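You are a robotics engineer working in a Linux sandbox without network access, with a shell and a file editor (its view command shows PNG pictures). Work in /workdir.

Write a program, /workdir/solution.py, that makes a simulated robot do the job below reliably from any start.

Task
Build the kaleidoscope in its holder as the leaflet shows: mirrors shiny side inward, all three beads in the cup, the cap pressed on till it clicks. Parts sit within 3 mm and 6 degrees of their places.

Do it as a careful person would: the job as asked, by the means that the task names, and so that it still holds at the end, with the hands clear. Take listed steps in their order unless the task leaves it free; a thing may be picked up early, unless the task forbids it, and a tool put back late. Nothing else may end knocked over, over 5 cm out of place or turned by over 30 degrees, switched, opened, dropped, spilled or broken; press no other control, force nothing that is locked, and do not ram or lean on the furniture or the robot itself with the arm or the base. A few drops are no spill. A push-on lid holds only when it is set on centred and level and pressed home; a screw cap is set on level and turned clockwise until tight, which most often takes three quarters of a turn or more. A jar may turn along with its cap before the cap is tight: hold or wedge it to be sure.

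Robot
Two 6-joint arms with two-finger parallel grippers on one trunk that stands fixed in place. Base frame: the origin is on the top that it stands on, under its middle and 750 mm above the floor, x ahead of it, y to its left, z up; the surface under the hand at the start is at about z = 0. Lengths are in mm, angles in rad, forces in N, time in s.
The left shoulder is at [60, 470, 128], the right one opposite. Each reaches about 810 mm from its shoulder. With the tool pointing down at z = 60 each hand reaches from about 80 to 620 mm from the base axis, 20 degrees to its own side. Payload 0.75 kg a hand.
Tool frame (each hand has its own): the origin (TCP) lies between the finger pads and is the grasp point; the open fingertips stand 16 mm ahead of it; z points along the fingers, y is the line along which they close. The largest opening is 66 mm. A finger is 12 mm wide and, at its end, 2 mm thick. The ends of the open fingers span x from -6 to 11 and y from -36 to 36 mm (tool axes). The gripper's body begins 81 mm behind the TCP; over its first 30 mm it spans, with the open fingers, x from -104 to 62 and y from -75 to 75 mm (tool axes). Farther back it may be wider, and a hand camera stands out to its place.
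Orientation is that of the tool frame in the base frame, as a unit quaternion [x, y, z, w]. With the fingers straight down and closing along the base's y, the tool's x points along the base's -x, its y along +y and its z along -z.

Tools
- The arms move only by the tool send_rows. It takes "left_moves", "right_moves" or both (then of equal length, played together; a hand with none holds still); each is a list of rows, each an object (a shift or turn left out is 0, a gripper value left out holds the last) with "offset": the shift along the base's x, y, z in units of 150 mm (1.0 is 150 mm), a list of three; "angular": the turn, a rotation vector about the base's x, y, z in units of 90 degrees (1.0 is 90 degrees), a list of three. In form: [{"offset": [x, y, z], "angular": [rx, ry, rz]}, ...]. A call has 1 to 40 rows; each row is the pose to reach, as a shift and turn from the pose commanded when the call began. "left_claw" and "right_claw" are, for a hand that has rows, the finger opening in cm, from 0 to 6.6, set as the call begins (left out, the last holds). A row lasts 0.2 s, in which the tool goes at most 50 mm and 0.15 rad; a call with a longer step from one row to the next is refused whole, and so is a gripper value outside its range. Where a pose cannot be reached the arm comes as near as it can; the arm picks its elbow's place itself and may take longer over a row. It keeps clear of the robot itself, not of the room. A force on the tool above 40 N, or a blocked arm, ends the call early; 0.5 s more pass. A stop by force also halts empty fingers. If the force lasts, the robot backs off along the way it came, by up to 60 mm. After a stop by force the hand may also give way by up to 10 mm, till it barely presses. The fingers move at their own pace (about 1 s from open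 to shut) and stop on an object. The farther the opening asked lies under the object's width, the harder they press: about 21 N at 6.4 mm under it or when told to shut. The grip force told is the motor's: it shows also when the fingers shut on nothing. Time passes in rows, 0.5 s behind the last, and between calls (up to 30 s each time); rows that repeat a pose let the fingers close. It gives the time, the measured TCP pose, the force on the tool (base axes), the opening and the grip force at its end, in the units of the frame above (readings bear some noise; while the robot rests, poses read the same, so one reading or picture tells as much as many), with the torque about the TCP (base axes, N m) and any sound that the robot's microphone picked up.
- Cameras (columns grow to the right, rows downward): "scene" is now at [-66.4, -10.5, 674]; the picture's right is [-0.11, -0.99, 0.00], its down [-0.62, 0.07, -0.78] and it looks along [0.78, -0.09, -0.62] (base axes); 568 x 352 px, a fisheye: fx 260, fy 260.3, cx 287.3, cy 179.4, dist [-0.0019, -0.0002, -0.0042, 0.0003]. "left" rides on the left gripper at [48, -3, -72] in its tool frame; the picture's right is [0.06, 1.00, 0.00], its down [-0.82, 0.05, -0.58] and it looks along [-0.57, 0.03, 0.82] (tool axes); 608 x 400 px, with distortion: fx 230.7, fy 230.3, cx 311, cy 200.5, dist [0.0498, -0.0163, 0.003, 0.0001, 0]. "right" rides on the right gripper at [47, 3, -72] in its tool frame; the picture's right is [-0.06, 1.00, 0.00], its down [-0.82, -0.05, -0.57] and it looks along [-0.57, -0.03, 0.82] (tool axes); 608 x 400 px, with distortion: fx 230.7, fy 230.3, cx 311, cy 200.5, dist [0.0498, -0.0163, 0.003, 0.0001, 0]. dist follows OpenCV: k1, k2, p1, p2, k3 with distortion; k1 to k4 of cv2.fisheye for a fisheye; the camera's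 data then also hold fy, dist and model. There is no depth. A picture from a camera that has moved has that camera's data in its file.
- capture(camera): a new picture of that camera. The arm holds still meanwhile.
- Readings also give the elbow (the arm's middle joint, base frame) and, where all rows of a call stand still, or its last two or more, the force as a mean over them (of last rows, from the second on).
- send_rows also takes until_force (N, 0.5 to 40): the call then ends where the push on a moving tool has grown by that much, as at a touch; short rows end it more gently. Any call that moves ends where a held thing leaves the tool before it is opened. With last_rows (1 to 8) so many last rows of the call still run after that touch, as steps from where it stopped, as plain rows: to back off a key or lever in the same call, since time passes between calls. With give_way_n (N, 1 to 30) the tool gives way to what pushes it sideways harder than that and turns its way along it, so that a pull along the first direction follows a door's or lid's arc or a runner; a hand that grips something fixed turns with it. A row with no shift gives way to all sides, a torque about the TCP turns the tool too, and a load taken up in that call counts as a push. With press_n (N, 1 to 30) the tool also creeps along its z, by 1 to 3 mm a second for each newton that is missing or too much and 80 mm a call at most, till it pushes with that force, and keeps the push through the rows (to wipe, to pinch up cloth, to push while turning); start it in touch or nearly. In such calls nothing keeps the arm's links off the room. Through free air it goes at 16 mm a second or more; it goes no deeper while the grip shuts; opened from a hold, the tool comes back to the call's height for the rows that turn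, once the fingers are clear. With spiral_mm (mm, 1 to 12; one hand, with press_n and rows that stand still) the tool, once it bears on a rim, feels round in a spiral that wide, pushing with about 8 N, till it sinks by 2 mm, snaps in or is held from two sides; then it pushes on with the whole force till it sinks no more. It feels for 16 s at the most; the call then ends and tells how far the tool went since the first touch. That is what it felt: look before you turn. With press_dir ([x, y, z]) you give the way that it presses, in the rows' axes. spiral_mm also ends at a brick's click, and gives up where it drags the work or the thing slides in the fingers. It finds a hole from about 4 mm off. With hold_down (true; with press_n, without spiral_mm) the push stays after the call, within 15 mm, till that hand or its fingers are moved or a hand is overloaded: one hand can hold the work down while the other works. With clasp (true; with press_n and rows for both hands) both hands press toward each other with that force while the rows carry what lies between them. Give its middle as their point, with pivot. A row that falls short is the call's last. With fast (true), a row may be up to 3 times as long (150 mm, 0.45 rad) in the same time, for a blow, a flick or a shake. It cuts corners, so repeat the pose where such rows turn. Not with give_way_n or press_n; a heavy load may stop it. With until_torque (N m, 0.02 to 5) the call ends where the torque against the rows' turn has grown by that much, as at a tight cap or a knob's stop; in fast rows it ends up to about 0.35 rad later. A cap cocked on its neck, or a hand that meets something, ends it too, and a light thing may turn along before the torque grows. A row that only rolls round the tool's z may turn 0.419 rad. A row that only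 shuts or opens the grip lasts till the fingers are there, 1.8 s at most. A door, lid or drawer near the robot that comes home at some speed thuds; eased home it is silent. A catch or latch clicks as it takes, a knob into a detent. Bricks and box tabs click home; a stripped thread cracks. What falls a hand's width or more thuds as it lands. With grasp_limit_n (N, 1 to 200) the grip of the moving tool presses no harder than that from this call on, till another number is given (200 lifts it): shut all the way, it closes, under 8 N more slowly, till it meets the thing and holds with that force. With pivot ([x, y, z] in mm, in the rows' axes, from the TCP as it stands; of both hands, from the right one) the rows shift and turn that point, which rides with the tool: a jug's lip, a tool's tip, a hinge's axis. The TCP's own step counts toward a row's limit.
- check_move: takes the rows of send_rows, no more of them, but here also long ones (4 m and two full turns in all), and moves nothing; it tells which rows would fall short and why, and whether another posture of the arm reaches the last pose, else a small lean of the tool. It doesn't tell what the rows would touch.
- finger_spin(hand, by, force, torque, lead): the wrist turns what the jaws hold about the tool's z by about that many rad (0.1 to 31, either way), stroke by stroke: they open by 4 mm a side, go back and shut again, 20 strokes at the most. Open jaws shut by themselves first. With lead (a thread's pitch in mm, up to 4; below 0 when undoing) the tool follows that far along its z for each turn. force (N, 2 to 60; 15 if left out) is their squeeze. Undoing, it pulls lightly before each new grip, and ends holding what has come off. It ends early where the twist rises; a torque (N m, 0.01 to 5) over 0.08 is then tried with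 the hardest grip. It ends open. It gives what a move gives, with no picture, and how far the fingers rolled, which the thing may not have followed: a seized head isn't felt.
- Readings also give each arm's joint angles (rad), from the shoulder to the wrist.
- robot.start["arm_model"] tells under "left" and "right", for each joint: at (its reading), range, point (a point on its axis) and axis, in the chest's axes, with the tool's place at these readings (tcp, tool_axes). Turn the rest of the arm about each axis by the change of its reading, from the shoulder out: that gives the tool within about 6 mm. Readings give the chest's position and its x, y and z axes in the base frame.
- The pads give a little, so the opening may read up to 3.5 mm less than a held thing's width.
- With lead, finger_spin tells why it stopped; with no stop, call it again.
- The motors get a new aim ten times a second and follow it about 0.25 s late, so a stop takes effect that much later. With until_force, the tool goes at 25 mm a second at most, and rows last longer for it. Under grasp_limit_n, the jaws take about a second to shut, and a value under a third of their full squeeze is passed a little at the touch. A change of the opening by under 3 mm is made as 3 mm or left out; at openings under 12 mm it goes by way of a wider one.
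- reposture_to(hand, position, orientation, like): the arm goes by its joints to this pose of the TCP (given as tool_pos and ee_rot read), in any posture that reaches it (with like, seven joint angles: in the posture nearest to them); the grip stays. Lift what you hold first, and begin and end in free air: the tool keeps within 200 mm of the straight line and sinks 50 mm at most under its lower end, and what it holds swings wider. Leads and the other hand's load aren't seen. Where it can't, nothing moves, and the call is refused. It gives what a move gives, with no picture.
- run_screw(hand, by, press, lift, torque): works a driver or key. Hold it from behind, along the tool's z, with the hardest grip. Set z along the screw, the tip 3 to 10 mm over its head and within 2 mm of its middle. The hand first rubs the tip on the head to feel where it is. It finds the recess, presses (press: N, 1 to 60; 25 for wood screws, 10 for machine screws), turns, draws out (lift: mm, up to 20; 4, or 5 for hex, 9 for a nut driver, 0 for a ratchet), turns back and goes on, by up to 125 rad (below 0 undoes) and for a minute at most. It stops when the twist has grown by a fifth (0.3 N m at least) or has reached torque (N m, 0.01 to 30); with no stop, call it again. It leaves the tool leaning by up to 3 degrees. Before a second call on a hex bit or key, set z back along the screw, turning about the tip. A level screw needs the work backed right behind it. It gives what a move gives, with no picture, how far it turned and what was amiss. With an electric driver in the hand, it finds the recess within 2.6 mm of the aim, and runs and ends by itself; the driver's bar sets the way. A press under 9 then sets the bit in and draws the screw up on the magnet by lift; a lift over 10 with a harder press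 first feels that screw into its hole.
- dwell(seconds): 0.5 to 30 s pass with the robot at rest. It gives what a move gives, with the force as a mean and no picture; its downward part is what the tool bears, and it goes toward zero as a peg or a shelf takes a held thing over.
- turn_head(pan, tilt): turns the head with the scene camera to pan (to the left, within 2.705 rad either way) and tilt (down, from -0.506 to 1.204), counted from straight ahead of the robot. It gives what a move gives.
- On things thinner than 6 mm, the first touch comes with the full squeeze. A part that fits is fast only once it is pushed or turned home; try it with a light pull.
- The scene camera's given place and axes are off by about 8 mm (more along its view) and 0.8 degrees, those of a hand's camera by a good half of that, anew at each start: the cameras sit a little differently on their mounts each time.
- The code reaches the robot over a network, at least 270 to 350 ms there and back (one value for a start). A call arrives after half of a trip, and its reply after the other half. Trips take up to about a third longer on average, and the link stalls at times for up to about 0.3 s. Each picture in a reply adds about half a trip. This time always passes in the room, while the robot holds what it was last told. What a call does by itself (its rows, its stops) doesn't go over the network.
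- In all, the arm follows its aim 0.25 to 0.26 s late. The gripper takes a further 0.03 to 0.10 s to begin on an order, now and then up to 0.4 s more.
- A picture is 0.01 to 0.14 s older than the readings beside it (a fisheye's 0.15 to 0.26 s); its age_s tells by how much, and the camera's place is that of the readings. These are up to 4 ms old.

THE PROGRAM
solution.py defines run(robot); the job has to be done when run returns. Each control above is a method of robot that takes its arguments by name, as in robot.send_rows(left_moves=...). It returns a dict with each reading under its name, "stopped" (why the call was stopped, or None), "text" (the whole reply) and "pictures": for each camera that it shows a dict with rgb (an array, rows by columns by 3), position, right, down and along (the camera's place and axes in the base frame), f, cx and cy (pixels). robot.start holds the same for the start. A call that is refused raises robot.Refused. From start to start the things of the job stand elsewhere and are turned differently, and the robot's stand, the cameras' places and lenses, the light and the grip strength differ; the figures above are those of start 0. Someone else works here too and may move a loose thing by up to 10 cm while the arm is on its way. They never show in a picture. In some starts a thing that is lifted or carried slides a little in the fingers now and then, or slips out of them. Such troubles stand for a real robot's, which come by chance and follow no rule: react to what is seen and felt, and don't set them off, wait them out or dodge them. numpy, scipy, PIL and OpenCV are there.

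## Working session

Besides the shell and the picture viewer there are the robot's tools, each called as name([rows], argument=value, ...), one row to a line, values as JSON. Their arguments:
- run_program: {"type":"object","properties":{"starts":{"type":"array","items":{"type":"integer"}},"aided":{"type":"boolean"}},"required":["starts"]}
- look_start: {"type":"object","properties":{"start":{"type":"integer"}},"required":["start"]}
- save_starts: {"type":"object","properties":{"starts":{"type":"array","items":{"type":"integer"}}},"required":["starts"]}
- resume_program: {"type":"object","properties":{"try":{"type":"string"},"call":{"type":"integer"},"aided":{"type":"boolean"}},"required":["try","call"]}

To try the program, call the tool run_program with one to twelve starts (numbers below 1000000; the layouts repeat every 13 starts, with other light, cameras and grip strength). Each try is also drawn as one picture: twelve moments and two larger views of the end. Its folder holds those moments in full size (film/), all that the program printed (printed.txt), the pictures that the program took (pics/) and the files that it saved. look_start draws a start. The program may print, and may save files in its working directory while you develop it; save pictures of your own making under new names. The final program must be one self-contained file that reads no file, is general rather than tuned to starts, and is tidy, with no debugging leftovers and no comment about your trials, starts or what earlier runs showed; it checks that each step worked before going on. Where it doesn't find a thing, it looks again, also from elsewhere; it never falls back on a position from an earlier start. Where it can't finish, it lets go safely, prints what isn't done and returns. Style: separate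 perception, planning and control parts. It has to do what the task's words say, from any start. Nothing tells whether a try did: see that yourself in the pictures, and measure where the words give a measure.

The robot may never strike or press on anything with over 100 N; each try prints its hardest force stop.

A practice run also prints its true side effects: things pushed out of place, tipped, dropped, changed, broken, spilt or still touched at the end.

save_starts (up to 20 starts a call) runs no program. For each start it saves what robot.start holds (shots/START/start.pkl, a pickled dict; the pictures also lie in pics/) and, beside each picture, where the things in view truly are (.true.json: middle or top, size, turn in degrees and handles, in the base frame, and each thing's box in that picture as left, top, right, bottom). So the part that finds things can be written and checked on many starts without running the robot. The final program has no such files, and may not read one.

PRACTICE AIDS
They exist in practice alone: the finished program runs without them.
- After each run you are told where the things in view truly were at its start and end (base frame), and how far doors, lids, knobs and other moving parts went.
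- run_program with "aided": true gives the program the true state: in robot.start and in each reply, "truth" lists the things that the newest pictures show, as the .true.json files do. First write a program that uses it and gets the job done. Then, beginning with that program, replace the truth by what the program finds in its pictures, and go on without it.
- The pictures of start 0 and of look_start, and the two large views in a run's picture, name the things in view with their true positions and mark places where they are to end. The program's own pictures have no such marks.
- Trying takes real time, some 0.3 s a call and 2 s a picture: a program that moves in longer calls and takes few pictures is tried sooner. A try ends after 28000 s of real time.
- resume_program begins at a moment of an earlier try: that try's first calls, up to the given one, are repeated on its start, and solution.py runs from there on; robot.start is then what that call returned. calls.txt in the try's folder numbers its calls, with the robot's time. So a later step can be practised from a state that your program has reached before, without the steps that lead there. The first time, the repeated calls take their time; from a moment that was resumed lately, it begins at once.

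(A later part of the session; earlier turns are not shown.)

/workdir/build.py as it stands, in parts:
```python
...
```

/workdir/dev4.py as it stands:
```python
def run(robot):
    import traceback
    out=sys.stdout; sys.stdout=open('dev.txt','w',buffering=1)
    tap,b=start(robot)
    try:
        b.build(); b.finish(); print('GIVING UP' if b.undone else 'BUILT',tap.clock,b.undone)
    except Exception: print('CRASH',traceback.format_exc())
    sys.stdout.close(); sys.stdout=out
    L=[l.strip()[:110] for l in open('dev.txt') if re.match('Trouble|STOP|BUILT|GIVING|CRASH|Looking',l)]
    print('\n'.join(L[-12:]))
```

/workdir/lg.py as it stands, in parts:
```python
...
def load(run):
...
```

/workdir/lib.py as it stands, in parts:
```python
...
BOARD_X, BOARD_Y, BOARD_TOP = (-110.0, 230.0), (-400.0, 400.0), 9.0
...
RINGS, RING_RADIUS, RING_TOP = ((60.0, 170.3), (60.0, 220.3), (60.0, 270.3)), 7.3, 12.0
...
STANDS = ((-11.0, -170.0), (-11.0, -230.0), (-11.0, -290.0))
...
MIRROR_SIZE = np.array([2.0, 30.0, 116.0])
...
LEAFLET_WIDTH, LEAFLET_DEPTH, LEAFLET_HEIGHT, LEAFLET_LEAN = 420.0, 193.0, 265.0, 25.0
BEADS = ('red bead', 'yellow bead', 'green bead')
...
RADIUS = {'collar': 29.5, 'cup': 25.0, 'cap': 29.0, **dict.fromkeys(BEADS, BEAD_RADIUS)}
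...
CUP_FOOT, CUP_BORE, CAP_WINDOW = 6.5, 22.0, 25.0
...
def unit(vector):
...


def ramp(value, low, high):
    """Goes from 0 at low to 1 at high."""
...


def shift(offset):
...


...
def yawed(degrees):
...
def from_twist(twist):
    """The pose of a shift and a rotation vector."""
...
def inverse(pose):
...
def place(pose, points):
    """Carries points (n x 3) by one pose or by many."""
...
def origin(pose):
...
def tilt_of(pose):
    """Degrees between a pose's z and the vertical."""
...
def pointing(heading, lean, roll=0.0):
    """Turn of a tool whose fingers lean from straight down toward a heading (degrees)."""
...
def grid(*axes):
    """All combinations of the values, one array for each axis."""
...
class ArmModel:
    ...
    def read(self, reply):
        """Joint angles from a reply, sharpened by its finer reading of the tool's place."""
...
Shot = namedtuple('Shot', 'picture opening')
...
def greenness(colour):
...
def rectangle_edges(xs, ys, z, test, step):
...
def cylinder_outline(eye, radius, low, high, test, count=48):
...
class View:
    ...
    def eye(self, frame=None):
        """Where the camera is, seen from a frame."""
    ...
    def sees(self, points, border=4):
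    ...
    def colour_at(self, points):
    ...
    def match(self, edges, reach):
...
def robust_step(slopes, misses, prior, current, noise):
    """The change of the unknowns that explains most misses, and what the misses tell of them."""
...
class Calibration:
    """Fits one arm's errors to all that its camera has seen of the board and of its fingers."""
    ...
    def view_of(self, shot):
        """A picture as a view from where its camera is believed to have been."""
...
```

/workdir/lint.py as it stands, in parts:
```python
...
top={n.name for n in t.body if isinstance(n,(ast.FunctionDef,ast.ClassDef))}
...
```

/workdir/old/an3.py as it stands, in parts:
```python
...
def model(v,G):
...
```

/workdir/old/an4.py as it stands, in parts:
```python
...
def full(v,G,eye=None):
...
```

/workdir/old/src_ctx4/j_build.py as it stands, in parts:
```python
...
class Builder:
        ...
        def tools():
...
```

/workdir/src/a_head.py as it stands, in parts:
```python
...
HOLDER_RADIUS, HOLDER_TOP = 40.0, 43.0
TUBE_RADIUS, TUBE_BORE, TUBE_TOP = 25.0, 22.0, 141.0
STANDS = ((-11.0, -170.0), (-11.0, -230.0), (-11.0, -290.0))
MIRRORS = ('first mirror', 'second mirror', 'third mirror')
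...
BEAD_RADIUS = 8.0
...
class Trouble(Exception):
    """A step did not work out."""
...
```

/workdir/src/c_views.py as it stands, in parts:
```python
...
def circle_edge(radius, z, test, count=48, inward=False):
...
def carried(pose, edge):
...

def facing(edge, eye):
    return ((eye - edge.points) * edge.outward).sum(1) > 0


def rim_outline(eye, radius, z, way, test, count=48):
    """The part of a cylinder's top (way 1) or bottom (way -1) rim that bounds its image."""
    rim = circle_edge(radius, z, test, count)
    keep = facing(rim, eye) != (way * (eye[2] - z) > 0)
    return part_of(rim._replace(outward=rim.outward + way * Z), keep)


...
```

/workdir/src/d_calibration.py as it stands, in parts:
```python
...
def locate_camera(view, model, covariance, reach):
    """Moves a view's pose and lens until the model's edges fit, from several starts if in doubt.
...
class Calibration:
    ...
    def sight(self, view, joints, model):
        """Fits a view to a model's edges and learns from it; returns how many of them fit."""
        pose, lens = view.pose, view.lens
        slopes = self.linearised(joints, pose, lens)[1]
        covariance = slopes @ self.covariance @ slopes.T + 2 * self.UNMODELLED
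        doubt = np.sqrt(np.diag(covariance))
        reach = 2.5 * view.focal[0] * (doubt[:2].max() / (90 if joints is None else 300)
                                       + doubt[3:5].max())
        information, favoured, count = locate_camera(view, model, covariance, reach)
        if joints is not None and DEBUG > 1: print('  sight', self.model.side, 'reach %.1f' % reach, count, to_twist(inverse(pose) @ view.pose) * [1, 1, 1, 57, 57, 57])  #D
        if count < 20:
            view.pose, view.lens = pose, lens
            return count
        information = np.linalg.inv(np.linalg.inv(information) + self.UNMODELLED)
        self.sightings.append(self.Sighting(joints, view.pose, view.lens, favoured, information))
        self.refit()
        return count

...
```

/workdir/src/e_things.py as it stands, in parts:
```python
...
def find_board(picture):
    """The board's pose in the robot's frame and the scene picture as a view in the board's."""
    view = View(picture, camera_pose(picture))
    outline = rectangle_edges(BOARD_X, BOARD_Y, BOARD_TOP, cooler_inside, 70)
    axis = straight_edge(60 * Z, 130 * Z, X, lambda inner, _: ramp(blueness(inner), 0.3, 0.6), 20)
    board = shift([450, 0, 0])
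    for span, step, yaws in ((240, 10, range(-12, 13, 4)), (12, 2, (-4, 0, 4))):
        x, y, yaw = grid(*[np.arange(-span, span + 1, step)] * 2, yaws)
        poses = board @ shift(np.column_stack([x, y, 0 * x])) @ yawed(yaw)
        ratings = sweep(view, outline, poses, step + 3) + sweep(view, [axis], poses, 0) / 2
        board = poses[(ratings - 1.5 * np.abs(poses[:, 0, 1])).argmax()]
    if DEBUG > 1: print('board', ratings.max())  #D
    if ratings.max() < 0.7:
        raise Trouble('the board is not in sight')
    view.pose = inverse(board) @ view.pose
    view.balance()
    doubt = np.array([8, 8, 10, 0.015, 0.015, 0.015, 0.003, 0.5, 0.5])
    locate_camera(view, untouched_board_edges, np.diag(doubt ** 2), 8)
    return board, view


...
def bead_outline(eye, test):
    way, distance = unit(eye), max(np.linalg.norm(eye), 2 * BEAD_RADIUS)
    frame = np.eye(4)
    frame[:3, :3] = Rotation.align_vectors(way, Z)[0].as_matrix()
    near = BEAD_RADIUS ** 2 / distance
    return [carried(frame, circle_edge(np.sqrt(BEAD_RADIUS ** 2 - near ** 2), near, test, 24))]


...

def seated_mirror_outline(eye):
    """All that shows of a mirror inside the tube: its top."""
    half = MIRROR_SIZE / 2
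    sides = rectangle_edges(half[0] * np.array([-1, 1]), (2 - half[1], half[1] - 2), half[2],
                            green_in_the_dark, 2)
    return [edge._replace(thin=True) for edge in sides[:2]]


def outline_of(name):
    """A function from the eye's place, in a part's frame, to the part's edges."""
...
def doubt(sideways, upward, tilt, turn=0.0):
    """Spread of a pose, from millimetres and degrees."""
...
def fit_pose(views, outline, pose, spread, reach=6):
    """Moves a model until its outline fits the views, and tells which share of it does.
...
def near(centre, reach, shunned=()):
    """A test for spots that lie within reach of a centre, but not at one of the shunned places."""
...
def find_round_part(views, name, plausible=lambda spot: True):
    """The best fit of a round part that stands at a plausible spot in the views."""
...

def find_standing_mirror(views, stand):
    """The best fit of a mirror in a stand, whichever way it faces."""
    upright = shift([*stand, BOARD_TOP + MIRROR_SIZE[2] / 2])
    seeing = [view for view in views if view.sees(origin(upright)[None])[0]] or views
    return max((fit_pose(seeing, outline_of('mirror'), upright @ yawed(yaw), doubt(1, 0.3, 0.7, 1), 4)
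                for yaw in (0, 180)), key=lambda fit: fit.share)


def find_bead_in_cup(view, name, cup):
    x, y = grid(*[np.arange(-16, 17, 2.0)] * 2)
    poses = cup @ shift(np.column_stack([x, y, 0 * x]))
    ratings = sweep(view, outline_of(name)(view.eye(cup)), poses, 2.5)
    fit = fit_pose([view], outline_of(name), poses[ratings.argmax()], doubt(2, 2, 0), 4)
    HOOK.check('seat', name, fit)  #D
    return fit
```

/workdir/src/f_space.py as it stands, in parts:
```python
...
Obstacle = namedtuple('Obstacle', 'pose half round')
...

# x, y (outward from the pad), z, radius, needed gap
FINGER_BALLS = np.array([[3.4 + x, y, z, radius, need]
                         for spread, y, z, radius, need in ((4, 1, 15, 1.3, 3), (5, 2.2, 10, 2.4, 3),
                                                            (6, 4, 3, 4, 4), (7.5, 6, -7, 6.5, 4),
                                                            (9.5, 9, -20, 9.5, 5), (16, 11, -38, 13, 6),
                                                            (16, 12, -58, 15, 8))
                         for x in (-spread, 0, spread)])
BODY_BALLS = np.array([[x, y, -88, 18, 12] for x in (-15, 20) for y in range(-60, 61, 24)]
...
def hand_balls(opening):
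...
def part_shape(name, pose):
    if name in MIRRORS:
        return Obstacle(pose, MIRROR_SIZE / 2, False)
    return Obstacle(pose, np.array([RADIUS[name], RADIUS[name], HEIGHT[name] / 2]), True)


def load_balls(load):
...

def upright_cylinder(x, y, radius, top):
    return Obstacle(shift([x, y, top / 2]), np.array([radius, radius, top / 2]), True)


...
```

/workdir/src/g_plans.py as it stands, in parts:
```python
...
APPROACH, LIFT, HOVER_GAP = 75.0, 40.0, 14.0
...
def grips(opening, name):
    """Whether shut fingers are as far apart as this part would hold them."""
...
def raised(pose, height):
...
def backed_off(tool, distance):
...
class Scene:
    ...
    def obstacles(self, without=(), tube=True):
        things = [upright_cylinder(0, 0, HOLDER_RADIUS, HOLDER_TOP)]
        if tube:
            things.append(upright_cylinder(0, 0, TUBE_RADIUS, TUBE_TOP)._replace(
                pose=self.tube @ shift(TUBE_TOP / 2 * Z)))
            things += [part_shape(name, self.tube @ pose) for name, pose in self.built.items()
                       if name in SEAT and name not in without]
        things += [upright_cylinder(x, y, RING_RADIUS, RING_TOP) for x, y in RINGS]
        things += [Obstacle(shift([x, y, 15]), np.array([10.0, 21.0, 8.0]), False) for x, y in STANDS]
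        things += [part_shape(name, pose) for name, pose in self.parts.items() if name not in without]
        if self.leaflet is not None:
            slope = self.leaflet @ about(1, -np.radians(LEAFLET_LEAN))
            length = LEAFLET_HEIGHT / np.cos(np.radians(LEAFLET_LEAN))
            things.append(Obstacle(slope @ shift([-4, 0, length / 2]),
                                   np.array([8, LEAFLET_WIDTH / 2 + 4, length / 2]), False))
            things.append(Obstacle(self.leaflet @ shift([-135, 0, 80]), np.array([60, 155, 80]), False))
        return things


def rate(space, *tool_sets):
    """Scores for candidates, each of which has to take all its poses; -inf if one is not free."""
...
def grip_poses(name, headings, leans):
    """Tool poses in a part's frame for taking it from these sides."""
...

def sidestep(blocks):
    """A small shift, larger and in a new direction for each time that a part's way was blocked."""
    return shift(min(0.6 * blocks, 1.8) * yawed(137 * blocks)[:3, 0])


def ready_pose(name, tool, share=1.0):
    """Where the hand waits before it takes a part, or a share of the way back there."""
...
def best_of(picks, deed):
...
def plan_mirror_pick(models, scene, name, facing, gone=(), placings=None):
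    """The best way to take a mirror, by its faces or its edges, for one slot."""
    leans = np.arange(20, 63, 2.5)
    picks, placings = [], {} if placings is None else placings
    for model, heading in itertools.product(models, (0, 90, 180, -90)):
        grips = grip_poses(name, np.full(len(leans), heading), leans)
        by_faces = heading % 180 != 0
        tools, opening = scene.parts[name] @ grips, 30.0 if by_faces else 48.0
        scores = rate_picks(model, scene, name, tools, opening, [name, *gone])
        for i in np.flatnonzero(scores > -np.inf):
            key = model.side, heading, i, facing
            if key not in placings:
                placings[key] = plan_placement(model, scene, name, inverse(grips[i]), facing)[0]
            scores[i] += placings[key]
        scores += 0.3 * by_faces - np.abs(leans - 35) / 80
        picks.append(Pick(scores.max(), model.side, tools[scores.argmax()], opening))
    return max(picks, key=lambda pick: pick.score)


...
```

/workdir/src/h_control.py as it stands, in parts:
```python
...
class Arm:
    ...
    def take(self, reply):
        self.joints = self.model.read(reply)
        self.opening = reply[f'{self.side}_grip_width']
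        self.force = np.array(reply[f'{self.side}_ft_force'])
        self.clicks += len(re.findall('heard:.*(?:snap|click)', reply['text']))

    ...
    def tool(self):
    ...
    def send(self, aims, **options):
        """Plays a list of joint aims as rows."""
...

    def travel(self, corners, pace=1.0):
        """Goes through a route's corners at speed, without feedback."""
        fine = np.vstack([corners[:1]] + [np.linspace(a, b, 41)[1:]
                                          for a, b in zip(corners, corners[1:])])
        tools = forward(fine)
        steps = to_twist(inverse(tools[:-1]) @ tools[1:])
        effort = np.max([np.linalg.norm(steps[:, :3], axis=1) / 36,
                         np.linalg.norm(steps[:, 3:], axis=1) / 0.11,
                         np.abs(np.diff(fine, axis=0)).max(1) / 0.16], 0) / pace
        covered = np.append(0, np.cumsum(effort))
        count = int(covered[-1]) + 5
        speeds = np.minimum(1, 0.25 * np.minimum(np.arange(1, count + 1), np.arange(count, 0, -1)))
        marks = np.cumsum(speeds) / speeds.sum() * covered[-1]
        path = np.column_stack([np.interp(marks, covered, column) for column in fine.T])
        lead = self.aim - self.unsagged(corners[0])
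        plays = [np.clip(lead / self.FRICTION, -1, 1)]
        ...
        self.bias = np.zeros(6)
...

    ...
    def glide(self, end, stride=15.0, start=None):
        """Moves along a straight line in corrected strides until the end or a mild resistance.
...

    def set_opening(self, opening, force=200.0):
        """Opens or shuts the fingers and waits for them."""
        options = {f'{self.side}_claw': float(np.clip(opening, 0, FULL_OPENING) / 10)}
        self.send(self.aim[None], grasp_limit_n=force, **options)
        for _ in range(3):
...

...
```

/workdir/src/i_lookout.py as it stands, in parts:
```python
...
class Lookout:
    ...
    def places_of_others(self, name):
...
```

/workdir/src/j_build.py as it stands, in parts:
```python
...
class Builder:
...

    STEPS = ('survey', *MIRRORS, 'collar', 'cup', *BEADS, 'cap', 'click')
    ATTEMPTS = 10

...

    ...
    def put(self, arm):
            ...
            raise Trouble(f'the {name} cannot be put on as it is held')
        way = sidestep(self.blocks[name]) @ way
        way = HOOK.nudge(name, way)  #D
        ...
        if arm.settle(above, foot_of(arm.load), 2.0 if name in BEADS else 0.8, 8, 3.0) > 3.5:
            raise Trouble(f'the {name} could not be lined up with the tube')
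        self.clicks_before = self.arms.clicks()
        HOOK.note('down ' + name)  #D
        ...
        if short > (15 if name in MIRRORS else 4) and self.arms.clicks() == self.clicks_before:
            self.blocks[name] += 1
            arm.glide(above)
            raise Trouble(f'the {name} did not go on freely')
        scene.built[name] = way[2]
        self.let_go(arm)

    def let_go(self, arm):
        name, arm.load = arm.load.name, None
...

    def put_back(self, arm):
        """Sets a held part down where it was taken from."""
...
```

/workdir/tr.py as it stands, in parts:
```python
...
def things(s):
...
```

```bash
cd /workdir && python3 - <<'EOF'
import re
p='src/e_things.py'; s=open(p).read()
old=s[s.index('def find_standing_mirror'):s.index('def find_bead_in_cup')]
new='''def green_behind(view, mirror):
    """Evidence that a mirror's green face is where its pose has it; below 0 if it is not."""
    y, z = grid(np.arange(-9, 10, 3.0), np.arange(-35, 51, 5.0))
    points = place(mirror, np.column_stack([0 * y, y, z]))
    green = np.clip(np.median(greenness(view.colour_at(points))) - 0.18, -0.15, 0.15)
    return -unit(view.eye(mirror))[0] * green * view.sees(points).mean()


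def find_standing_mirror(views, stand):
    """The best fit of a mirror in a stand, whichever way it faces."""
    pose = shift([*stand, BOARD_TOP + MIRROR_SIZE[2] / 2])
    seeing = [view for view in views if view.sees(origin(pose)[None])[0]] or views
    if sum(green_behind(view, pose) for view in seeing) < 0:
        pose = pose @ yawed(180)
    return fit_pose(seeing, outline_of('mirror'), pose, doubt(1, 0.3, 0.7, 1), 4)


'''
s=s.replace(old,new); open(p,'w').write(s)
EOF
python3 build.py && cat > t18.py <<'EOF'
from vw import *
import glob,sys
for d in sorted(glob.glob('runs/02[023]_*'))[int(sys.argv[1])::2]:
    run=d.split('/')[1]; L=[l for l in load(run) if l[0]=='capture' and l[2]['camera']!='scene']
    S=[l for l in L if l[4] is None]; first=[l for l in L if l[4]][0]
    M={m.side:m for m in pickle.loads(first[5]['models'])}
    def view(l):
        c=Calibration.__new__(Calibration); c.model=M[l[2]['camera']]; return c.view_of(Shot(l[3]['pictures'][l[2]['camera']],l[5]['opening'][l[2]['camera']]))
    views=[view(l) for l in S]; out=[]
    for stand in STANDS:
        up=shift([*stand,BOARD_TOP+58]); seeing=[v for v in views if v.sees(origin(up)[None])[0]]
        e=[green_behind(v,up) for v in seeing]
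        out.append('%.2f (min %.2f n%d) sh %.2f'%(sum(e),min(e),len(e),find_standing_mirror(views,stand).share))
    print(run[-2:],' | '.join(out))
EOF
(python3 t18.py 0 > /tmp/a.txt & python3 t18.py 1 > /tmp/b.txt; wait); cat /tmp/a.txt /tmp/b.txt
```

```text
46 0.19 (min 0.00 n7) sh 0.77 | 0.22 (min 0.00 n6) sh 0.74 | 0.24 (min 0.00 n6) sh 0.76
48 0.15 (min 0.00 n7) sh 0.70 | 0.29 (min 0.00 n6) sh 0.71 | 0.26 (min 0.00 n6) sh 0.71
50 0.13 (min 0.00 n5) sh 0.80 | 0.27 (min 0.00 n6) sh 0.73 | 0.28 (min 0.00 n5) sh 0.70
52 0.07 (min -0.05 n6) sh 0.74 | 0.32 (min 0.01 n6) sh 0.72 | 0.27 (min 0.01 n6) sh 0.62
54 0.10 (min 0.01 n5) sh 0.65 | 0.20 (min 0.01 n5) sh 0.72 | 0.28 (min 0.01 n5) sh 0.72
56 0.11 (min 0.01 n5) sh 0.65 | 0.29 (min 0.01 n7) sh 0.62 | 0.31 (min 0.01 n6) sh 0.69
68 0.12 (min 0.01 n4) sh 0.73 | 0.30 (min 0.01 n6) sh 0.71 | 0.30 (min 0.01 n5) sh 0.74
71 0.09 (min 0.00 n5) sh 0.66 | 0.26 (min 0.00 n7) sh 0.62 | 0.27 (min 0.00 n6) sh 0.70
73 0.11 (min -0.00 n6) sh 0.73 | 0.21 (min -0.00 n7) sh 0.74 | 0.20 (min -0.00 n6) sh 0.74
75 0.18 (min 0.00 n7) sh 0.69 | 0.25 (min 0.00 n6) sh 0.64 | 0.10 (min -0.05 n6) sh 0.72
77 0.10 (min 0.00 n5) sh 0.76 | 0.28 (min 0.00 n7) sh 0.61 | 0.29 (min 0.00 n6) sh 0.63
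79 0.13 (min 0.01 n5) sh 0.63 | 0.30 (min 0.01 n7) sh 0.70 | 0.29 (min 0.01 n6) sh 0.68
82 0.11 (min 0.00 n6) sh 0.81 | 0.21 (min 0.00 n7) sh 0.73 | 0.20 (min 0.00 n6) sh 0.76
84 0.11 (min 0.01 n5) sh 0.69 | 0.21 (min 0.01 n6) sh 0.73 | 0.30 (min 0.01 n6) sh 0.61
86 0.10 (min 0.00 n5) sh 0.80 | 0.28 (min 0.00 n7) sh 0.74 | 0.30 (min -0.00 n6) sh 0.71
88 0.02 (min 0.00 n4) sh 0.78 | 0.23 (min -0.02 n6) sh 0.68 | 0.10 (min -0.06 n6) sh 0.60
90 0.10 (min 0.00 n5) sh 0.66 | 0.32 (min 0.00 n7) sh 0.72 | 0.19 (min 0.00 n5) sh 0.64
92 0.14 (min 0.01 n6) sh 0.76 | 0.33 (min 0.01 n7) sh 0.70 | 0.27 (min 0.01 n6) sh 0.66
47 0.12 (min 0.01 n5) sh 0.69 | 0.20 (min 0.01 n5) sh 0.71 | 0.31 (min 0.01 n6) sh 0.72
49 -0.04 (min -0.05 n6) sh 0.47 | 0.27 (min 0.01 n7) sh 0.69 | 0.22 (min 0.01 n6) sh 0.53
51 0.11 (min 0.00 n6) sh 0.67 | 0.19 (min 0.00 n6) sh 0.60 | 0.20 (min 0.00 n6) sh 0.61
53 0.11 (min 0.01 n5) sh 0.71 | 0.22 (min 0.01 n6) sh 0.69 | 0.31 (min 0.01 n6) sh 0.64
55 0.11 (min 0.00 n5) sh 0.76 | 0.28 (min 0.00 n7) sh 0.67 | 0.29 (min 0.00 n6) sh 0.67
57 0.11 (min 0.01 n6) sh 0.76 | 0.21 (min 0.01 n7) sh 0.77 | 0.20 (min 0.01 n6) sh 0.78
70 0.09 (min 0.00 n5) sh 0.69 | 0.20 (min 0.00 n6) sh 0.70 | 0.28 (min 0.00 n6) sh 0.70
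72 0.12 (min 0.01 n5) sh 0.68 | 0.30 (min 0.01 n7) sh 0.67 | 0.30 (min 0.01 n6) sh 0.64
74 0.10 (min 0.00 n5) sh 0.78 | 0.24 (min 0.00 n6) sh 0.70 | 0.27 (min 0.00 n6) sh 0.73
76 0.14 (min 0.01 n6) sh 0.66 | 0.29 (min 0.01 n7) sh 0.72 | 0.31 (min 0.01 n6) sh 0.75
78 0.18 (min 0.01 n6) sh 0.68 | 0.33 (min 0.01 n7) sh 0.73 | 0.14 (min -0.05 n6) sh 0.71
81 0.08 (min 0.00 n4) sh 0.79 | 0.21 (min 0.00 n6) sh 0.77 | 0.26 (min -0.00 n6) sh 0.67
83 0.09 (min 0.01 n5) sh 0.69 | 0.23 (min 0.01 n6) sh 0.69 | 0.28 (min 0.01 n6) sh 0.67
85 0.11 (min 0.01 n5) sh 0.76 | 0.22 (min 0.01 n6) sh 0.74 | 0.29 (min 0.01 n6) sh 0.77
87 0.13 (min 0.01 n7) sh 0.72 | 0.22 (min 0.01 n7) sh 0.78 | 0.21 (min 0.01 n6) sh 0.76
89 0.15 (min 0.01 n5) sh 0.69 | 0.28 (min 0.01 n6) sh 0.80 | 0.29 (min 0.01 n5) sh 0.71
91 0.10 (min 0.00 n5) sh 0.71 | 0.26 (min 0.00 n7) sh 0.65 | 0.28 (min 0.00 n6) sh 0.66
93 -0.01 (min -0.05 n5) sh 0.49 | 0.26 (min 0.00 n6) sh 0.77 | 0.18 (min 0.00 n5) sh 0.67
```

```bash
cd /workdir && python3 - <<'EOF'
p='src/e_things.py'; s=open(p).read()
s=s.replace("green = np.clip(np.median(greenness(view.colour_at(points))) - 0.18, -0.15, 0.15)","green = ramp(np.median(greenness(view.colour_at(points))), 0.15, 0.3)")
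s=s.replace('''"""Evidence that a mirror's green face is where its pose has it; below 0 if it is not."""''','''"""Evidence that a mirror's green face looks toward -x; below 0 where it looks toward x."""''')
open(p,'w').write(s)
EOF
python3 build.py; (python3 t18.py 0 > /tmp/a.txt & python3 t18.py 1 > /tmp/b.txt; wait); cat /tmp/a.txt /tmp/b.txt | cut -c1-100 | sort -k2 -n | head -12;  cat /tmp/a.txt /tmp/b.txt | grep -c 'min -0.0[1-9]'
```

```text
49 0.14 (min 0.00 n6) sh 0.63 | 1.72 (min -0.00 n7) sh 0.69 | 1.44 (min -0.00 n6) sh 0.53
88 0.17 (min -0.00 n4) sh 0.78 | 1.49 (min 0.00 n6) sh 0.68 | 0.95 (min -0.00 n6) sh 0.60
93 0.32 (min -0.00 n5) sh 0.70 | 1.79 (min -0.00 n6) sh 0.77 | 1.33 (min -0.00 n5) sh 0.67
83 0.41 (min -0.00 n5) sh 0.69 | 1.37 (min -0.00 n6) sh 0.69 | 1.70 (min -0.00 n6) sh 0.67
70 0.49 (min -0.00 n5) sh 0.69 | 1.19 (min -0.00 n6) sh 0.70 | 1.71 (min -0.00 n6) sh 0.70
91 0.49 (min -0.00 n5) sh 0.71 | 1.58 (min -0.00 n7) sh 0.65 | 1.68 (min -0.00 n6) sh 0.66
85 0.51 (min -0.00 n5) sh 0.76 | 1.19 (min -0.00 n6) sh 0.74 | 1.69 (min -0.00 n6) sh 0.77
90 0.51 (min -0.00 n5) sh 0.66 | 1.98 (min -0.00 n7) sh 0.72 | 1.12 (min -0.00 n5) sh 0.64
71 0.52 (min -0.00 n5) sh 0.66 | 1.64 (min -0.00 n7) sh 0.62 | 1.72 (min -0.00 n6) sh 0.70
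81 0.53 (min -0.00 n4) sh 0.79 | 1.52 (min -0.00 n6) sh 0.77 | 1.63 (min -0.00 n6) sh 0.67
74 0.54 (min -0.00 n5) sh 0.78 | 1.44 (min -0.00 n6) sh 0.70 | 1.70 (min -0.00 n6) sh 0.73
56 0.55 (min -0.00 n5) sh 0.65 | 1.71 (min -0.00 n7) sh 0.62 | 1.88 (min -0.00 n6) sh 0.69
0
```

```bash
cd /workdir && cp -r src old/src_023 && python3 - <<'EOF'
def sub(p,*pairs):
    p='src/'+p; s=open(p).read()
    for a,b in pairs:
        assert s.count(a)==1,(p,a,s.count(a))
        s=s.replace(a,b)
    open(p,'w').write(s)
sub('a_head.py',("TUBE_RADIUS, TUBE_BORE, TUBE_TOP = 25.0, 22.0, 141.0","TUBE_RADIUS, TUBE_TOP = 25.0, 141.0"))
sub('c_views.py',
 ('''def facing(edge, eye):
    return ((eye - edge.points) * edge.outward).sum(1) > 0


''',''),
 ("    keep = facing(rim, eye) != (way * (eye[2] - z) > 0)\n",
  "    in_front = ((eye - rim.points) * rim.outward).sum(1) > 0\n    keep = in_front != (way * (eye[2] - z) > 0)\n"))
sub('d_calibration.py',
 ('''        doubt = np.sqrt(np.diag(covariance))
        reach = 2.5 * view.focal[0] * (doubt[:2].max() / (90 if joints is None else 300)
                                       + doubt[3:5].max())''',
  '''        spread, distance = np.sqrt(np.diag(covariance)), 90 if joints is None else 300
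        reach = 2.5 * view.focal[0] * (spread[:2].max() / distance + spread[3:5].max())'''))
sub('e_things.py',
 ('''    doubt = np.array([8, 8, 10, 0.015, 0.015, 0.015, 0.003, 0.5, 0.5])
    locate_camera(view, untouched_board_edges, np.diag(doubt ** 2), 8)''',
  '''    spread = np.array([8, 8, 10, 0.015, 0.015, 0.015, 0.003, 0.5, 0.5])
    locate_camera(view, untouched_board_edges, np.diag(spread ** 2), 8)'''),
 ('''    near = BEAD_RADIUS ** 2 / distance
    return [carried(frame, circle_edge(np.sqrt(BEAD_RADIUS ** 2 - near ** 2), near, test, 24))]''',
  '''    ahead = BEAD_RADIUS ** 2 / distance
    return [carried(frame, circle_edge(np.sqrt(BEAD_RADIUS ** 2 - ahead ** 2), ahead, test, 24))]'''),
 ("def seated_mirror_outline(eye):\n    \"\"\"All that shows of a mirror inside the tube: its top.\"\"\"",
  "def seated_mirror_outline(_eye):\n    \"\"\"All that shows of a mirror inside the tube, from anywhere above: its top.\"\"\""),
 ("for view in seeing) < 0:","for view in seeing) < -0.05:"))
sub('g_plans.py',
 ("        grips = grip_poses(name, np.full(len(leans), heading), leans)","        holds = grip_poses(name, np.full(len(leans), heading), leans)"),
 ("scene.parts[name] @ grips, 30.0","scene.parts[name] @ holds, 30.0"),
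 ("inverse(grips[i])","inverse(holds[i])"),
 ('''def sidestep(blocks):
    """A small shift, larger and in a new direction for each time that a part's way was blocked."""
    return shift(min(0.6 * blocks, 1.8) * yawed(137 * blocks)[:3, 0])''',
  '''def sidestep(name, blocks):
    """A small shift, larger and in a new direction for each time that a part's way was blocked."""
    return shift(min(blocks, 3) * (0.4 if name in MIRRORS else 0.6) * yawed(137 * blocks)[:3, 0])'''))
sub('h_control.py',
 ("        self.force = np.array(reply[f'{self.side}_ft_force'])\n","        self.force = np.array(reply[f'{self.side}_ft_force'])  #D\n"),
 ("def set_opening(self, opening, force=200.0):","def set_opening(self, opening):"),
 ("self.send(self.aim[None], grasp_limit_n=force, **options)","self.send(self.aim[None], **options)"))
sub('j_build.py',
 ("ATTEMPTS = 10","ATTEMPTS = 12"),
 ("way = sidestep(self.blocks[name]) @ way","way = sidestep(name, self.blocks[name]) @ way"),
 ('''> 3.5:
            raise Trouble(f'the {name} could not''','''> 3.5:
            self.note_block(arm)
            raise Trouble(f'the {name} could not'''),
 ('''            self.blocks[name] += 1
            arm.glide(above)
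''','''            arm.glide(above)
            self.note_block(arm)
'''),
 ('''    def let_go(self, arm):''','''    def note_block(self, arm):
        """Counts a failed way in; after every third a round part is set down for a new grip."""
        name = arm.load.name
        self.blocks[name] += 1
        if self.blocks[name] % 3 == 0 and name not in MIRRORS:
            self.put_back(arm)

    def let_go(self, arm):'''))
EOF
python3 lint.py; python3 - <<'EOF'
import sys; sys.path.insert(0,'/workdir')
import glob
for f in sorted(glob.glob('/workdir/src/?_*.py')):
    for i,l in enumerate(open(f).read().split('\n')):
        if len(l)>100 and not l.endswith('#D'): print(f[-14:],i+1,l)
EOF
```

```text
unused ['_', '__init__', '__iter__', '_eye', 'run']
undefined ['Counter', 'Rotation', 'cdist', 'cv2', 'itertools', 'namedtuple', 'np', 're', 'refusal', 'tool_sets', 'trouble']
local unused seated_mirror_outline {'_eye'}
2075 lines; long: [(548, 101), (595, 102), (744, 111), (763, 101), (767, 109), (835, 106), (876, 111), (895, 101), (912, 114), (954, 110), (994, 101), (996, 104), (1046, 102), (1137, 102), (1206, 102), (1207, 102), (1213, 104), (1224, 106), (1293, 105), (1319, 105), (1390, 102), (1518, 101), (1640, 104), (1752, 101), (1901, 105)]
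calibration.py 14         ring = cylinder_outline(eye - [x, y, 0], RING_RADIUS, BOARD_TOP, RING_TOP, wood_on_board, 10)
calibration.py 61             step, information = robust_step(slopes, match.misses, prior, change, max(0.5, pixels / 7))
rc/e_things.py 43     plate = rectangle_edges((-LEAFLET_DEPTH, 0), (-LEAFLET_WIDTH / 2, LEAFLET_WIDTH / 2), 1, cooler_inside, 25)
rc/e_things.py 63 TINTS = {'collar': (redness, 0.6, 0.4), 'cap': (yellowness, 0.4, 0.3), 'cup': (paleness, -0.5, 0.09),
rc/e_things.py 67 SURE = {'collar': 0.5, 'cap': 0.5, 'cup': 0.62, **dict.fromkeys(BEADS, 0.75), **dict.fromkeys(MIRRORS, 0.45)}
rc/e_things.py 135             rims = [circle_edge(RADIUS[name], half, test), circle_edge(CUP_BORE, half, test, inward=True)]
rc/e_things.py 176     fitting = np.split(np.abs(misses - slopes @ step) < 1, np.cumsum([len(match.misses) for match in matches]))
rc/e_things.py 196     points = np.vstack([edge.points + 2 * edge.outward for edge in outline_of(name)(view.eye(pose))])
rc/e_things.py 213         poses.append(from_twist([*spot, foot * np.sin(tilt) + half * np.cos(tilt), *np.cross(Z, outward) * tilt]))
rc/e_things.py 255                 fits.append(fit_pose(seeing, outline_of(name), pose, doubt(5, 1, 0.5 + tilt_of(pose) / 5), 4))
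src/f_space.py 12                          for spread, y, z, radius, need in ((4, 1, 15, 1.3, 3), (5, 2.2, 10, 2.4, 3),
src/f_space.py 14                                                             (9.5, 9, -20, 9.5, 5), (16, 11, -38, 13, 6),
src/f_space.py 64     hand = hand_balls(opening) if load is None else np.vstack([hand_balls(opening), load_balls(load)])
src/f_space.py 155             spot = share * origin(tools[0]) + (1 - share) * origin(tools[1]) + random.normal(0, 70, 3)
src/g_plans.py 62         things += [Obstacle(shift([x, y, 15]), np.array([10.0, 21.0, 8.0]), False) for x, y in STANDS]
src/g_plans.py 63         things += [part_shape(name, pose) for name, pose in self.parts.items() if name not in without]
src/g_plans.py 69             things.append(Obstacle(self.leaflet @ shift([-135, 0, 80]), np.array([60, 155, 80]), False))
src/g_plans.py 80     score = 1.5 * np.minimum(clearance, 1) + 0.3 * np.minimum(clearance, 2.5) + 4 * np.minimum(room, 0.28)
src/g_plans.py 149     return rate(space, tools, ready_pose(name, tools, 0.5), ready_pose(name, tools), raised(tools, LIFT))
src/g_plans.py 175             scores -= 0.5 * (earlier.side == model.side) * (tools[:, :3, 2] @ earlier.tool[:3, 2] > 0.99)
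src/g_plans.py 247     """A liking for views square onto a mirror, better from its green side than from its shiny one."""
c/h_control.py 108         count = int(max(np.linalg.norm(origin(pose - self.tool)) / 6, np.abs(move).max() / 0.06)) + 1
c/h_control.py 233             poses = np.array([raised(tool, 30), backed_off(raised(tool, 15), 20), backed_off(tool, 30)])
c/i_lookout.py 109             fit = find_round_part([view], name, near(origin(pose), 130, self.places_of_others(name)))
src/j_build.py 87             pick = best_of([plan_mirror_pick(models, scene, name, self.slots[name])], f'take the {name}')
```

```bash
cd /workdir && python3 - <<'EOF'
def sub(p,*pairs):
    p='src/'+p; s=open(p).read()
    for a,b in pairs:
        assert s.count(a)==1,(p,a,s.count(a))
        s=s.replace(a,b)
    open(p,'w').write(s)
sub('d_calibration.py',
 ('''        ring = cylinder_outline(eye - [x, y, 0], RING_RADIUS, BOARD_TOP, RING_TOP, wood_on_board, 10)
        edges += [carried(shift([x, y, 0]), edge) for edge in ring[:2]]''',
  '''        spot = np.array([x, y, 0])
        ring = cylinder_outline(eye - spot, RING_RADIUS, BOARD_TOP, RING_TOP, wood_on_board, 10)
        edges += [carried(shift(spot), edge) for edge in ring[:2]]'''),
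 ('''            step, information = robust_step(slopes, match.misses, prior, change, max(0.5, pixels / 7))''',
  '''            noise = max(0.5, pixels / 7)
            step, information = robust_step(slopes, match.misses, prior, change, noise)'''))
sub('e_things.py',
 ('''    plate = rectangle_edges((-LEAFLET_DEPTH, 0), (-LEAFLET_WIDTH / 2, LEAFLET_WIDTH / 2), 1, cooler_inside, 25)''',
  '''    half = LEAFLET_WIDTH / 2
    plate = rectangle_edges((-LEAFLET_DEPTH, 0), (-half, half), 1, cooler_inside, 25)'''),
 ('''TINTS = {'collar': (redness, 0.6, 0.4), 'cap': (yellowness, 0.4, 0.3), 'cup': (paleness, -0.5, 0.09),
         'red bead': (redness, 0.5, 0.35), 'yellow bead': (yellowness, 0.35, 0.25),
         'green bead': (greenness, 0.25, 0.2), 'mirror': (greenness, 0.1, 0.18)}''',
  '''TINTS = {'mirror': (greenness, 0.1, 0.18),
         'collar': (redness, 0.6, 0.4),
         'cup': (paleness, -0.5, 0.09),
         'red bead': (redness, 0.5, 0.35),
         'yellow bead': (yellowness, 0.35, 0.25),
         'green bead': (greenness, 0.25, 0.2),
         'cap': (yellowness, 0.4, 0.3)}'''),
 ('''SURE = {'collar': 0.5, 'cap': 0.5, 'cup': 0.62, **dict.fromkeys(BEADS, 0.75), **dict.fromkeys(MIRRORS, 0.45)}''',
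  '''SURE = {'collar': 0.5, 'cup': 0.62, 'cap': 0.5,
        **dict.fromkeys(BEADS, 0.75), **dict.fromkeys(MIRRORS, 0.45)}'''),
 ('''            rims = [circle_edge(RADIUS[name], half, test), circle_edge(CUP_BORE, half, test, inward=True)]''',
  '''            rims = [circle_edge(RADIUS[name], half, test),
                    circle_edge(CUP_BORE, half, test, inward=True)]'''),
 ('''    fitting = np.split(np.abs(misses - slopes @ step) < 1, np.cumsum([len(match.misses) for match in matches]))''',
  '''    ends = np.cumsum([len(match.misses) for match in matches])
    fitting = np.split(np.abs(misses - slopes @ step) < 1, ends)'''),
 ('''    points = np.vstack([edge.points + 2 * edge.outward for edge in outline_of(name)(view.eye(pose))])''',
  '''    edges = outline_of(name)(view.eye(pose))
    points = np.vstack([edge.points + 2 * edge.outward for edge in edges])'''),
 ('''        poses.append(from_twist([*spot, foot * np.sin(tilt) + half * np.cos(tilt), *np.cross(Z, outward) * tilt]))''',
  '''        height = foot * np.sin(tilt) + half * np.cos(tilt)
        poses.append(from_twist([*spot, height, *np.cross(Z, outward) * tilt]))'''),
 ('''                fits.append(fit_pose(seeing, outline_of(name), pose, doubt(5, 1, 0.5 + tilt_of(pose) / 5), 4))''',
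  '''                spread = doubt(5, 1, 0.5 + tilt_of(pose) / 5)
                fits.append(fit_pose(seeing, outline_of(name), pose, spread, 4))'''))
sub('f_space.py',
 ('''FINGER_BALLS = np.array([[3.4 + x, y, z, radius, need]
                         for spread, y, z, radius, need in ((4, 1, 15, 1.3, 3), (5, 2.2, 10, 2.4, 3),
                                                            (6, 4, 3, 4, 4), (7.5, 6, -7, 6.5, 4),
                                                            (9.5, 9, -20, 9.5, 5), (16, 11, -38, 13, 6),
                                                            (16, 12, -58, 15, 8))
                         for x in (-spread, 0, spread)])''',
  '''FINGER_SECTIONS = ((4, 1, 15, 1.3, 3), (5, 2.2, 10, 2.4, 3), (6, 4, 3, 4, 4), (7.5, 6, -7, 6.5, 4),
                   (9.5, 9, -20, 9.5, 5), (16, 11, -38, 13, 6), (16, 12, -58, 15, 8))
FINGER_BALLS = np.array([[3.4 + x, *rest] for half_width, *rest in FINGER_SECTIONS
                         for x in (-half_width, 0, half_width)])'''),
 ("# x, y (outward from the pad), z, radius, needed gap","# Each row: x (for a section, its half width), y (on a finger, from the pad), z, radius, needed gap."),
 ('''    hand = hand_balls(opening) if load is None else np.vstack([hand_balls(opening), load_balls(load)])''',
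  '''    hand = hand_balls(opening)
    if load is not None:
        hand = np.vstack([hand, load_balls(load)])'''),
 ('''            spot = share * origin(tools[0]) + (1 - share) * origin(tools[1]) + random.normal(0, 70, 3)
            spot[2] = random.uniform(180, 400)
            heading = np.dot([share, 1 - share], headings) + random.normal(0, 15)
            poses.append(shift(spot) @ pointing(heading, np.dot([share, 1 - share], leans)))''',
  '''            blend = np.array([share, 1 - share])
            spot = blend @ origin(tools) + random.normal(0, 70, 3)
            spot[2] = random.uniform(180, 400)
            heading = blend @ headings + random.normal(0, 15)
            poses.append(shift(spot) @ pointing(heading, blend @ leans))'''))
sub('g_plans.py',
 ('''        things += [Obstacle(shift([x, y, 15]), np.array([10.0, 21.0, 8.0]), False) for x, y in STANDS]
        things += [part_shape(name, pose) for name, pose in self.parts.items() if name not in without]''',
  '''        things += [box(shift([x, y, 15]), 10, 21, 8) for x, y in STANDS]
        things += [part_shape(*part) for part in self.parts.items() if part[0] not in without]'''),
 ('''            things.append(Obstacle(slope @ shift([-4, 0, length / 2]),
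                                   np.array([8, LEAFLET_WIDTH / 2 + 4, length / 2]), False))
            things.append(Obstacle(self.leaflet @ shift([-135, 0, 80]), np.array([60, 155, 80]), False))''',
  '''            things += [box(slope @ shift([-4, 0, length / 2]), 8, LEAFLET_WIDTH / 2 + 4, length / 2),
                       box(self.leaflet @ shift([-135, 0, 80]), 60, 155, 80)]'''),
 ('''    score = 1.5 * np.minimum(clearance, 1) + 0.3 * np.minimum(clearance, 2.5) + 4 * np.minimum(room, 0.28)
    return np.where(clearance > 0.15, score, -np.inf)''',
  '''    comfort = 1.5 * np.minimum(clearance, 1) + 0.3 * np.minimum(clearance, 2.5)
    return np.where(clearance > 0.15, comfort + 4 * np.minimum(room, 0.28), -np.inf)'''),
 ('''    return rate(space, tools, ready_pose(name, tools, 0.5), ready_pose(name, tools), raised(tools, LIFT))''',
  '''    halfway, ready = ready_pose(name, tools, 0.5), ready_pose(name, tools)
    return rate(space, tools, halfway, ready, raised(tools, LIFT))'''),
 ('''            scores -= 0.5 * (earlier.side == model.side) * (tools[:, :3, 2] @ earlier.tool[:3, 2] > 0.99)''',
  '''            alike = tools[:, :3, 2] @ earlier.tool[:3, 2] > 0.99
            scores -= 0.5 * (earlier.side == model.side) * alike'''),
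 ('''"""A liking for views square onto a mirror, better from its green side than from its shiny one."""''',
  '''"""A liking for views square onto a mirror, best from its green side."""'''))
sub('f_space.py',
 ('''def upright_cylinder(''','''def box(pose, *half):
    return Obstacle(pose, np.array(half, float), False)


def upright_cylinder('''),
 ("        return Obstacle(pose, MIRROR_SIZE / 2, False)","        return box(pose, *MIRROR_SIZE / 2)"))
sub('h_control.py',
 ('''        count = int(max(np.linalg.norm(origin(pose - self.tool)) / 6, np.abs(move).max() / 0.06)) + 1''',
  '''        distance = np.linalg.norm(origin(pose - self.tool))
        count = int(max(distance / 6, np.abs(move).max() / 0.06)) + 1'''),
 ('''            poses = np.array([raised(tool, 30), backed_off(raised(tool, 15), 20), backed_off(tool, 30)])''',
  '''            poses = np.array([raised(tool, 30), backed_off(raised(tool, 15), 20),
                              backed_off(tool, 30)])'''),
 ("    def travel(self, corners, pace=1.0):","    def travel(self, corners):"),
 ("/ 0.16], 0) / pace","/ 0.16], 0)"))
sub('i_lookout.py',
 ('''            fit = find_round_part([view], name, near(origin(pose), 130, self.places_of_others(name)))''',
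  '''            nearby = near(origin(pose), 130, self.places_of_others(name))
            fit = find_round_part([view], name, nearby)'''))
sub('j_build.py',
 ('''            pick = best_of([plan_mirror_pick(models, scene, name, self.slots[name])], f'take the {name}')''',
  '''            pick = plan_mirror_pick(models, scene, name, self.slots[name])
            pick = best_of([pick], f'take the {name}')'''))
EOF
grep -n "pace" src/*.py | grep -v -i space; python3 lint.py; python3 build.py dev4.py; python3 -c "import lib; print(lib.FINGER_BALLS.shape, lib.FINGER_BALLS[:4])"
```

```text
unused ['_', '__init__', '__iter__', '_eye', 'run']
undefined ['Counter', 'Rotation', 'cdist', 'cv2', 'itertools', 'namedtuple', 'np', 're', 'refusal', 'tool_sets', 'trouble']
local unused seated_mirror_outline {'_eye'}
2098 lines; long: [(1229, 101)]
(21, 5) [[-0.6  1.  15.   1.3  3. ]
 [ 3.4  1.  15.   1.3  3. ]
 [ 7.4  1.  15.   1.3  3. ]
 [-1.6  2.2 10.   2.4  3. ]]
```

```bash
cd /workdir && python3 - <<'EOF'
p='src/g_plans.py'; s=open(p).read()
a='''            things += [box(slope @ shift([-4, 0, length / 2]), 8, LEAFLET_WIDTH / 2 + 4, length / 2),
                       box(self.leaflet @ shift([-135, 0, 80]), 60, 155, 80)]'''
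b='''            sheet = box(slope @ shift([-4, 0, length / 2]), 8, LEAFLET_WIDTH / 2 + 4, length / 2)
            things += [sheet, box(self.leaflet @ shift([-135, 0, 80]), 60, 155, 80)]'''
assert a in s; open(p,'w').write(s.replace(a,b))
EOF
python3 lint.py; python3 build.py dev4.py; df -h /workdir | tail -1; du -sh runs
```

```text
unused ['_', '__init__', '__iter__', '_eye', 'run']
undefined ['Counter', 'Rotation', 'cdist', 'cv2', 'itertools', 'namedtuple', 'np', 're', 'refusal', 'tool_sets', 'trouble']
local unused seated_mirror_outline {'_eye'}
2098 lines; long: []
/dev/vda        252G  8.5G   73G  11% /
5.5G	runs
```

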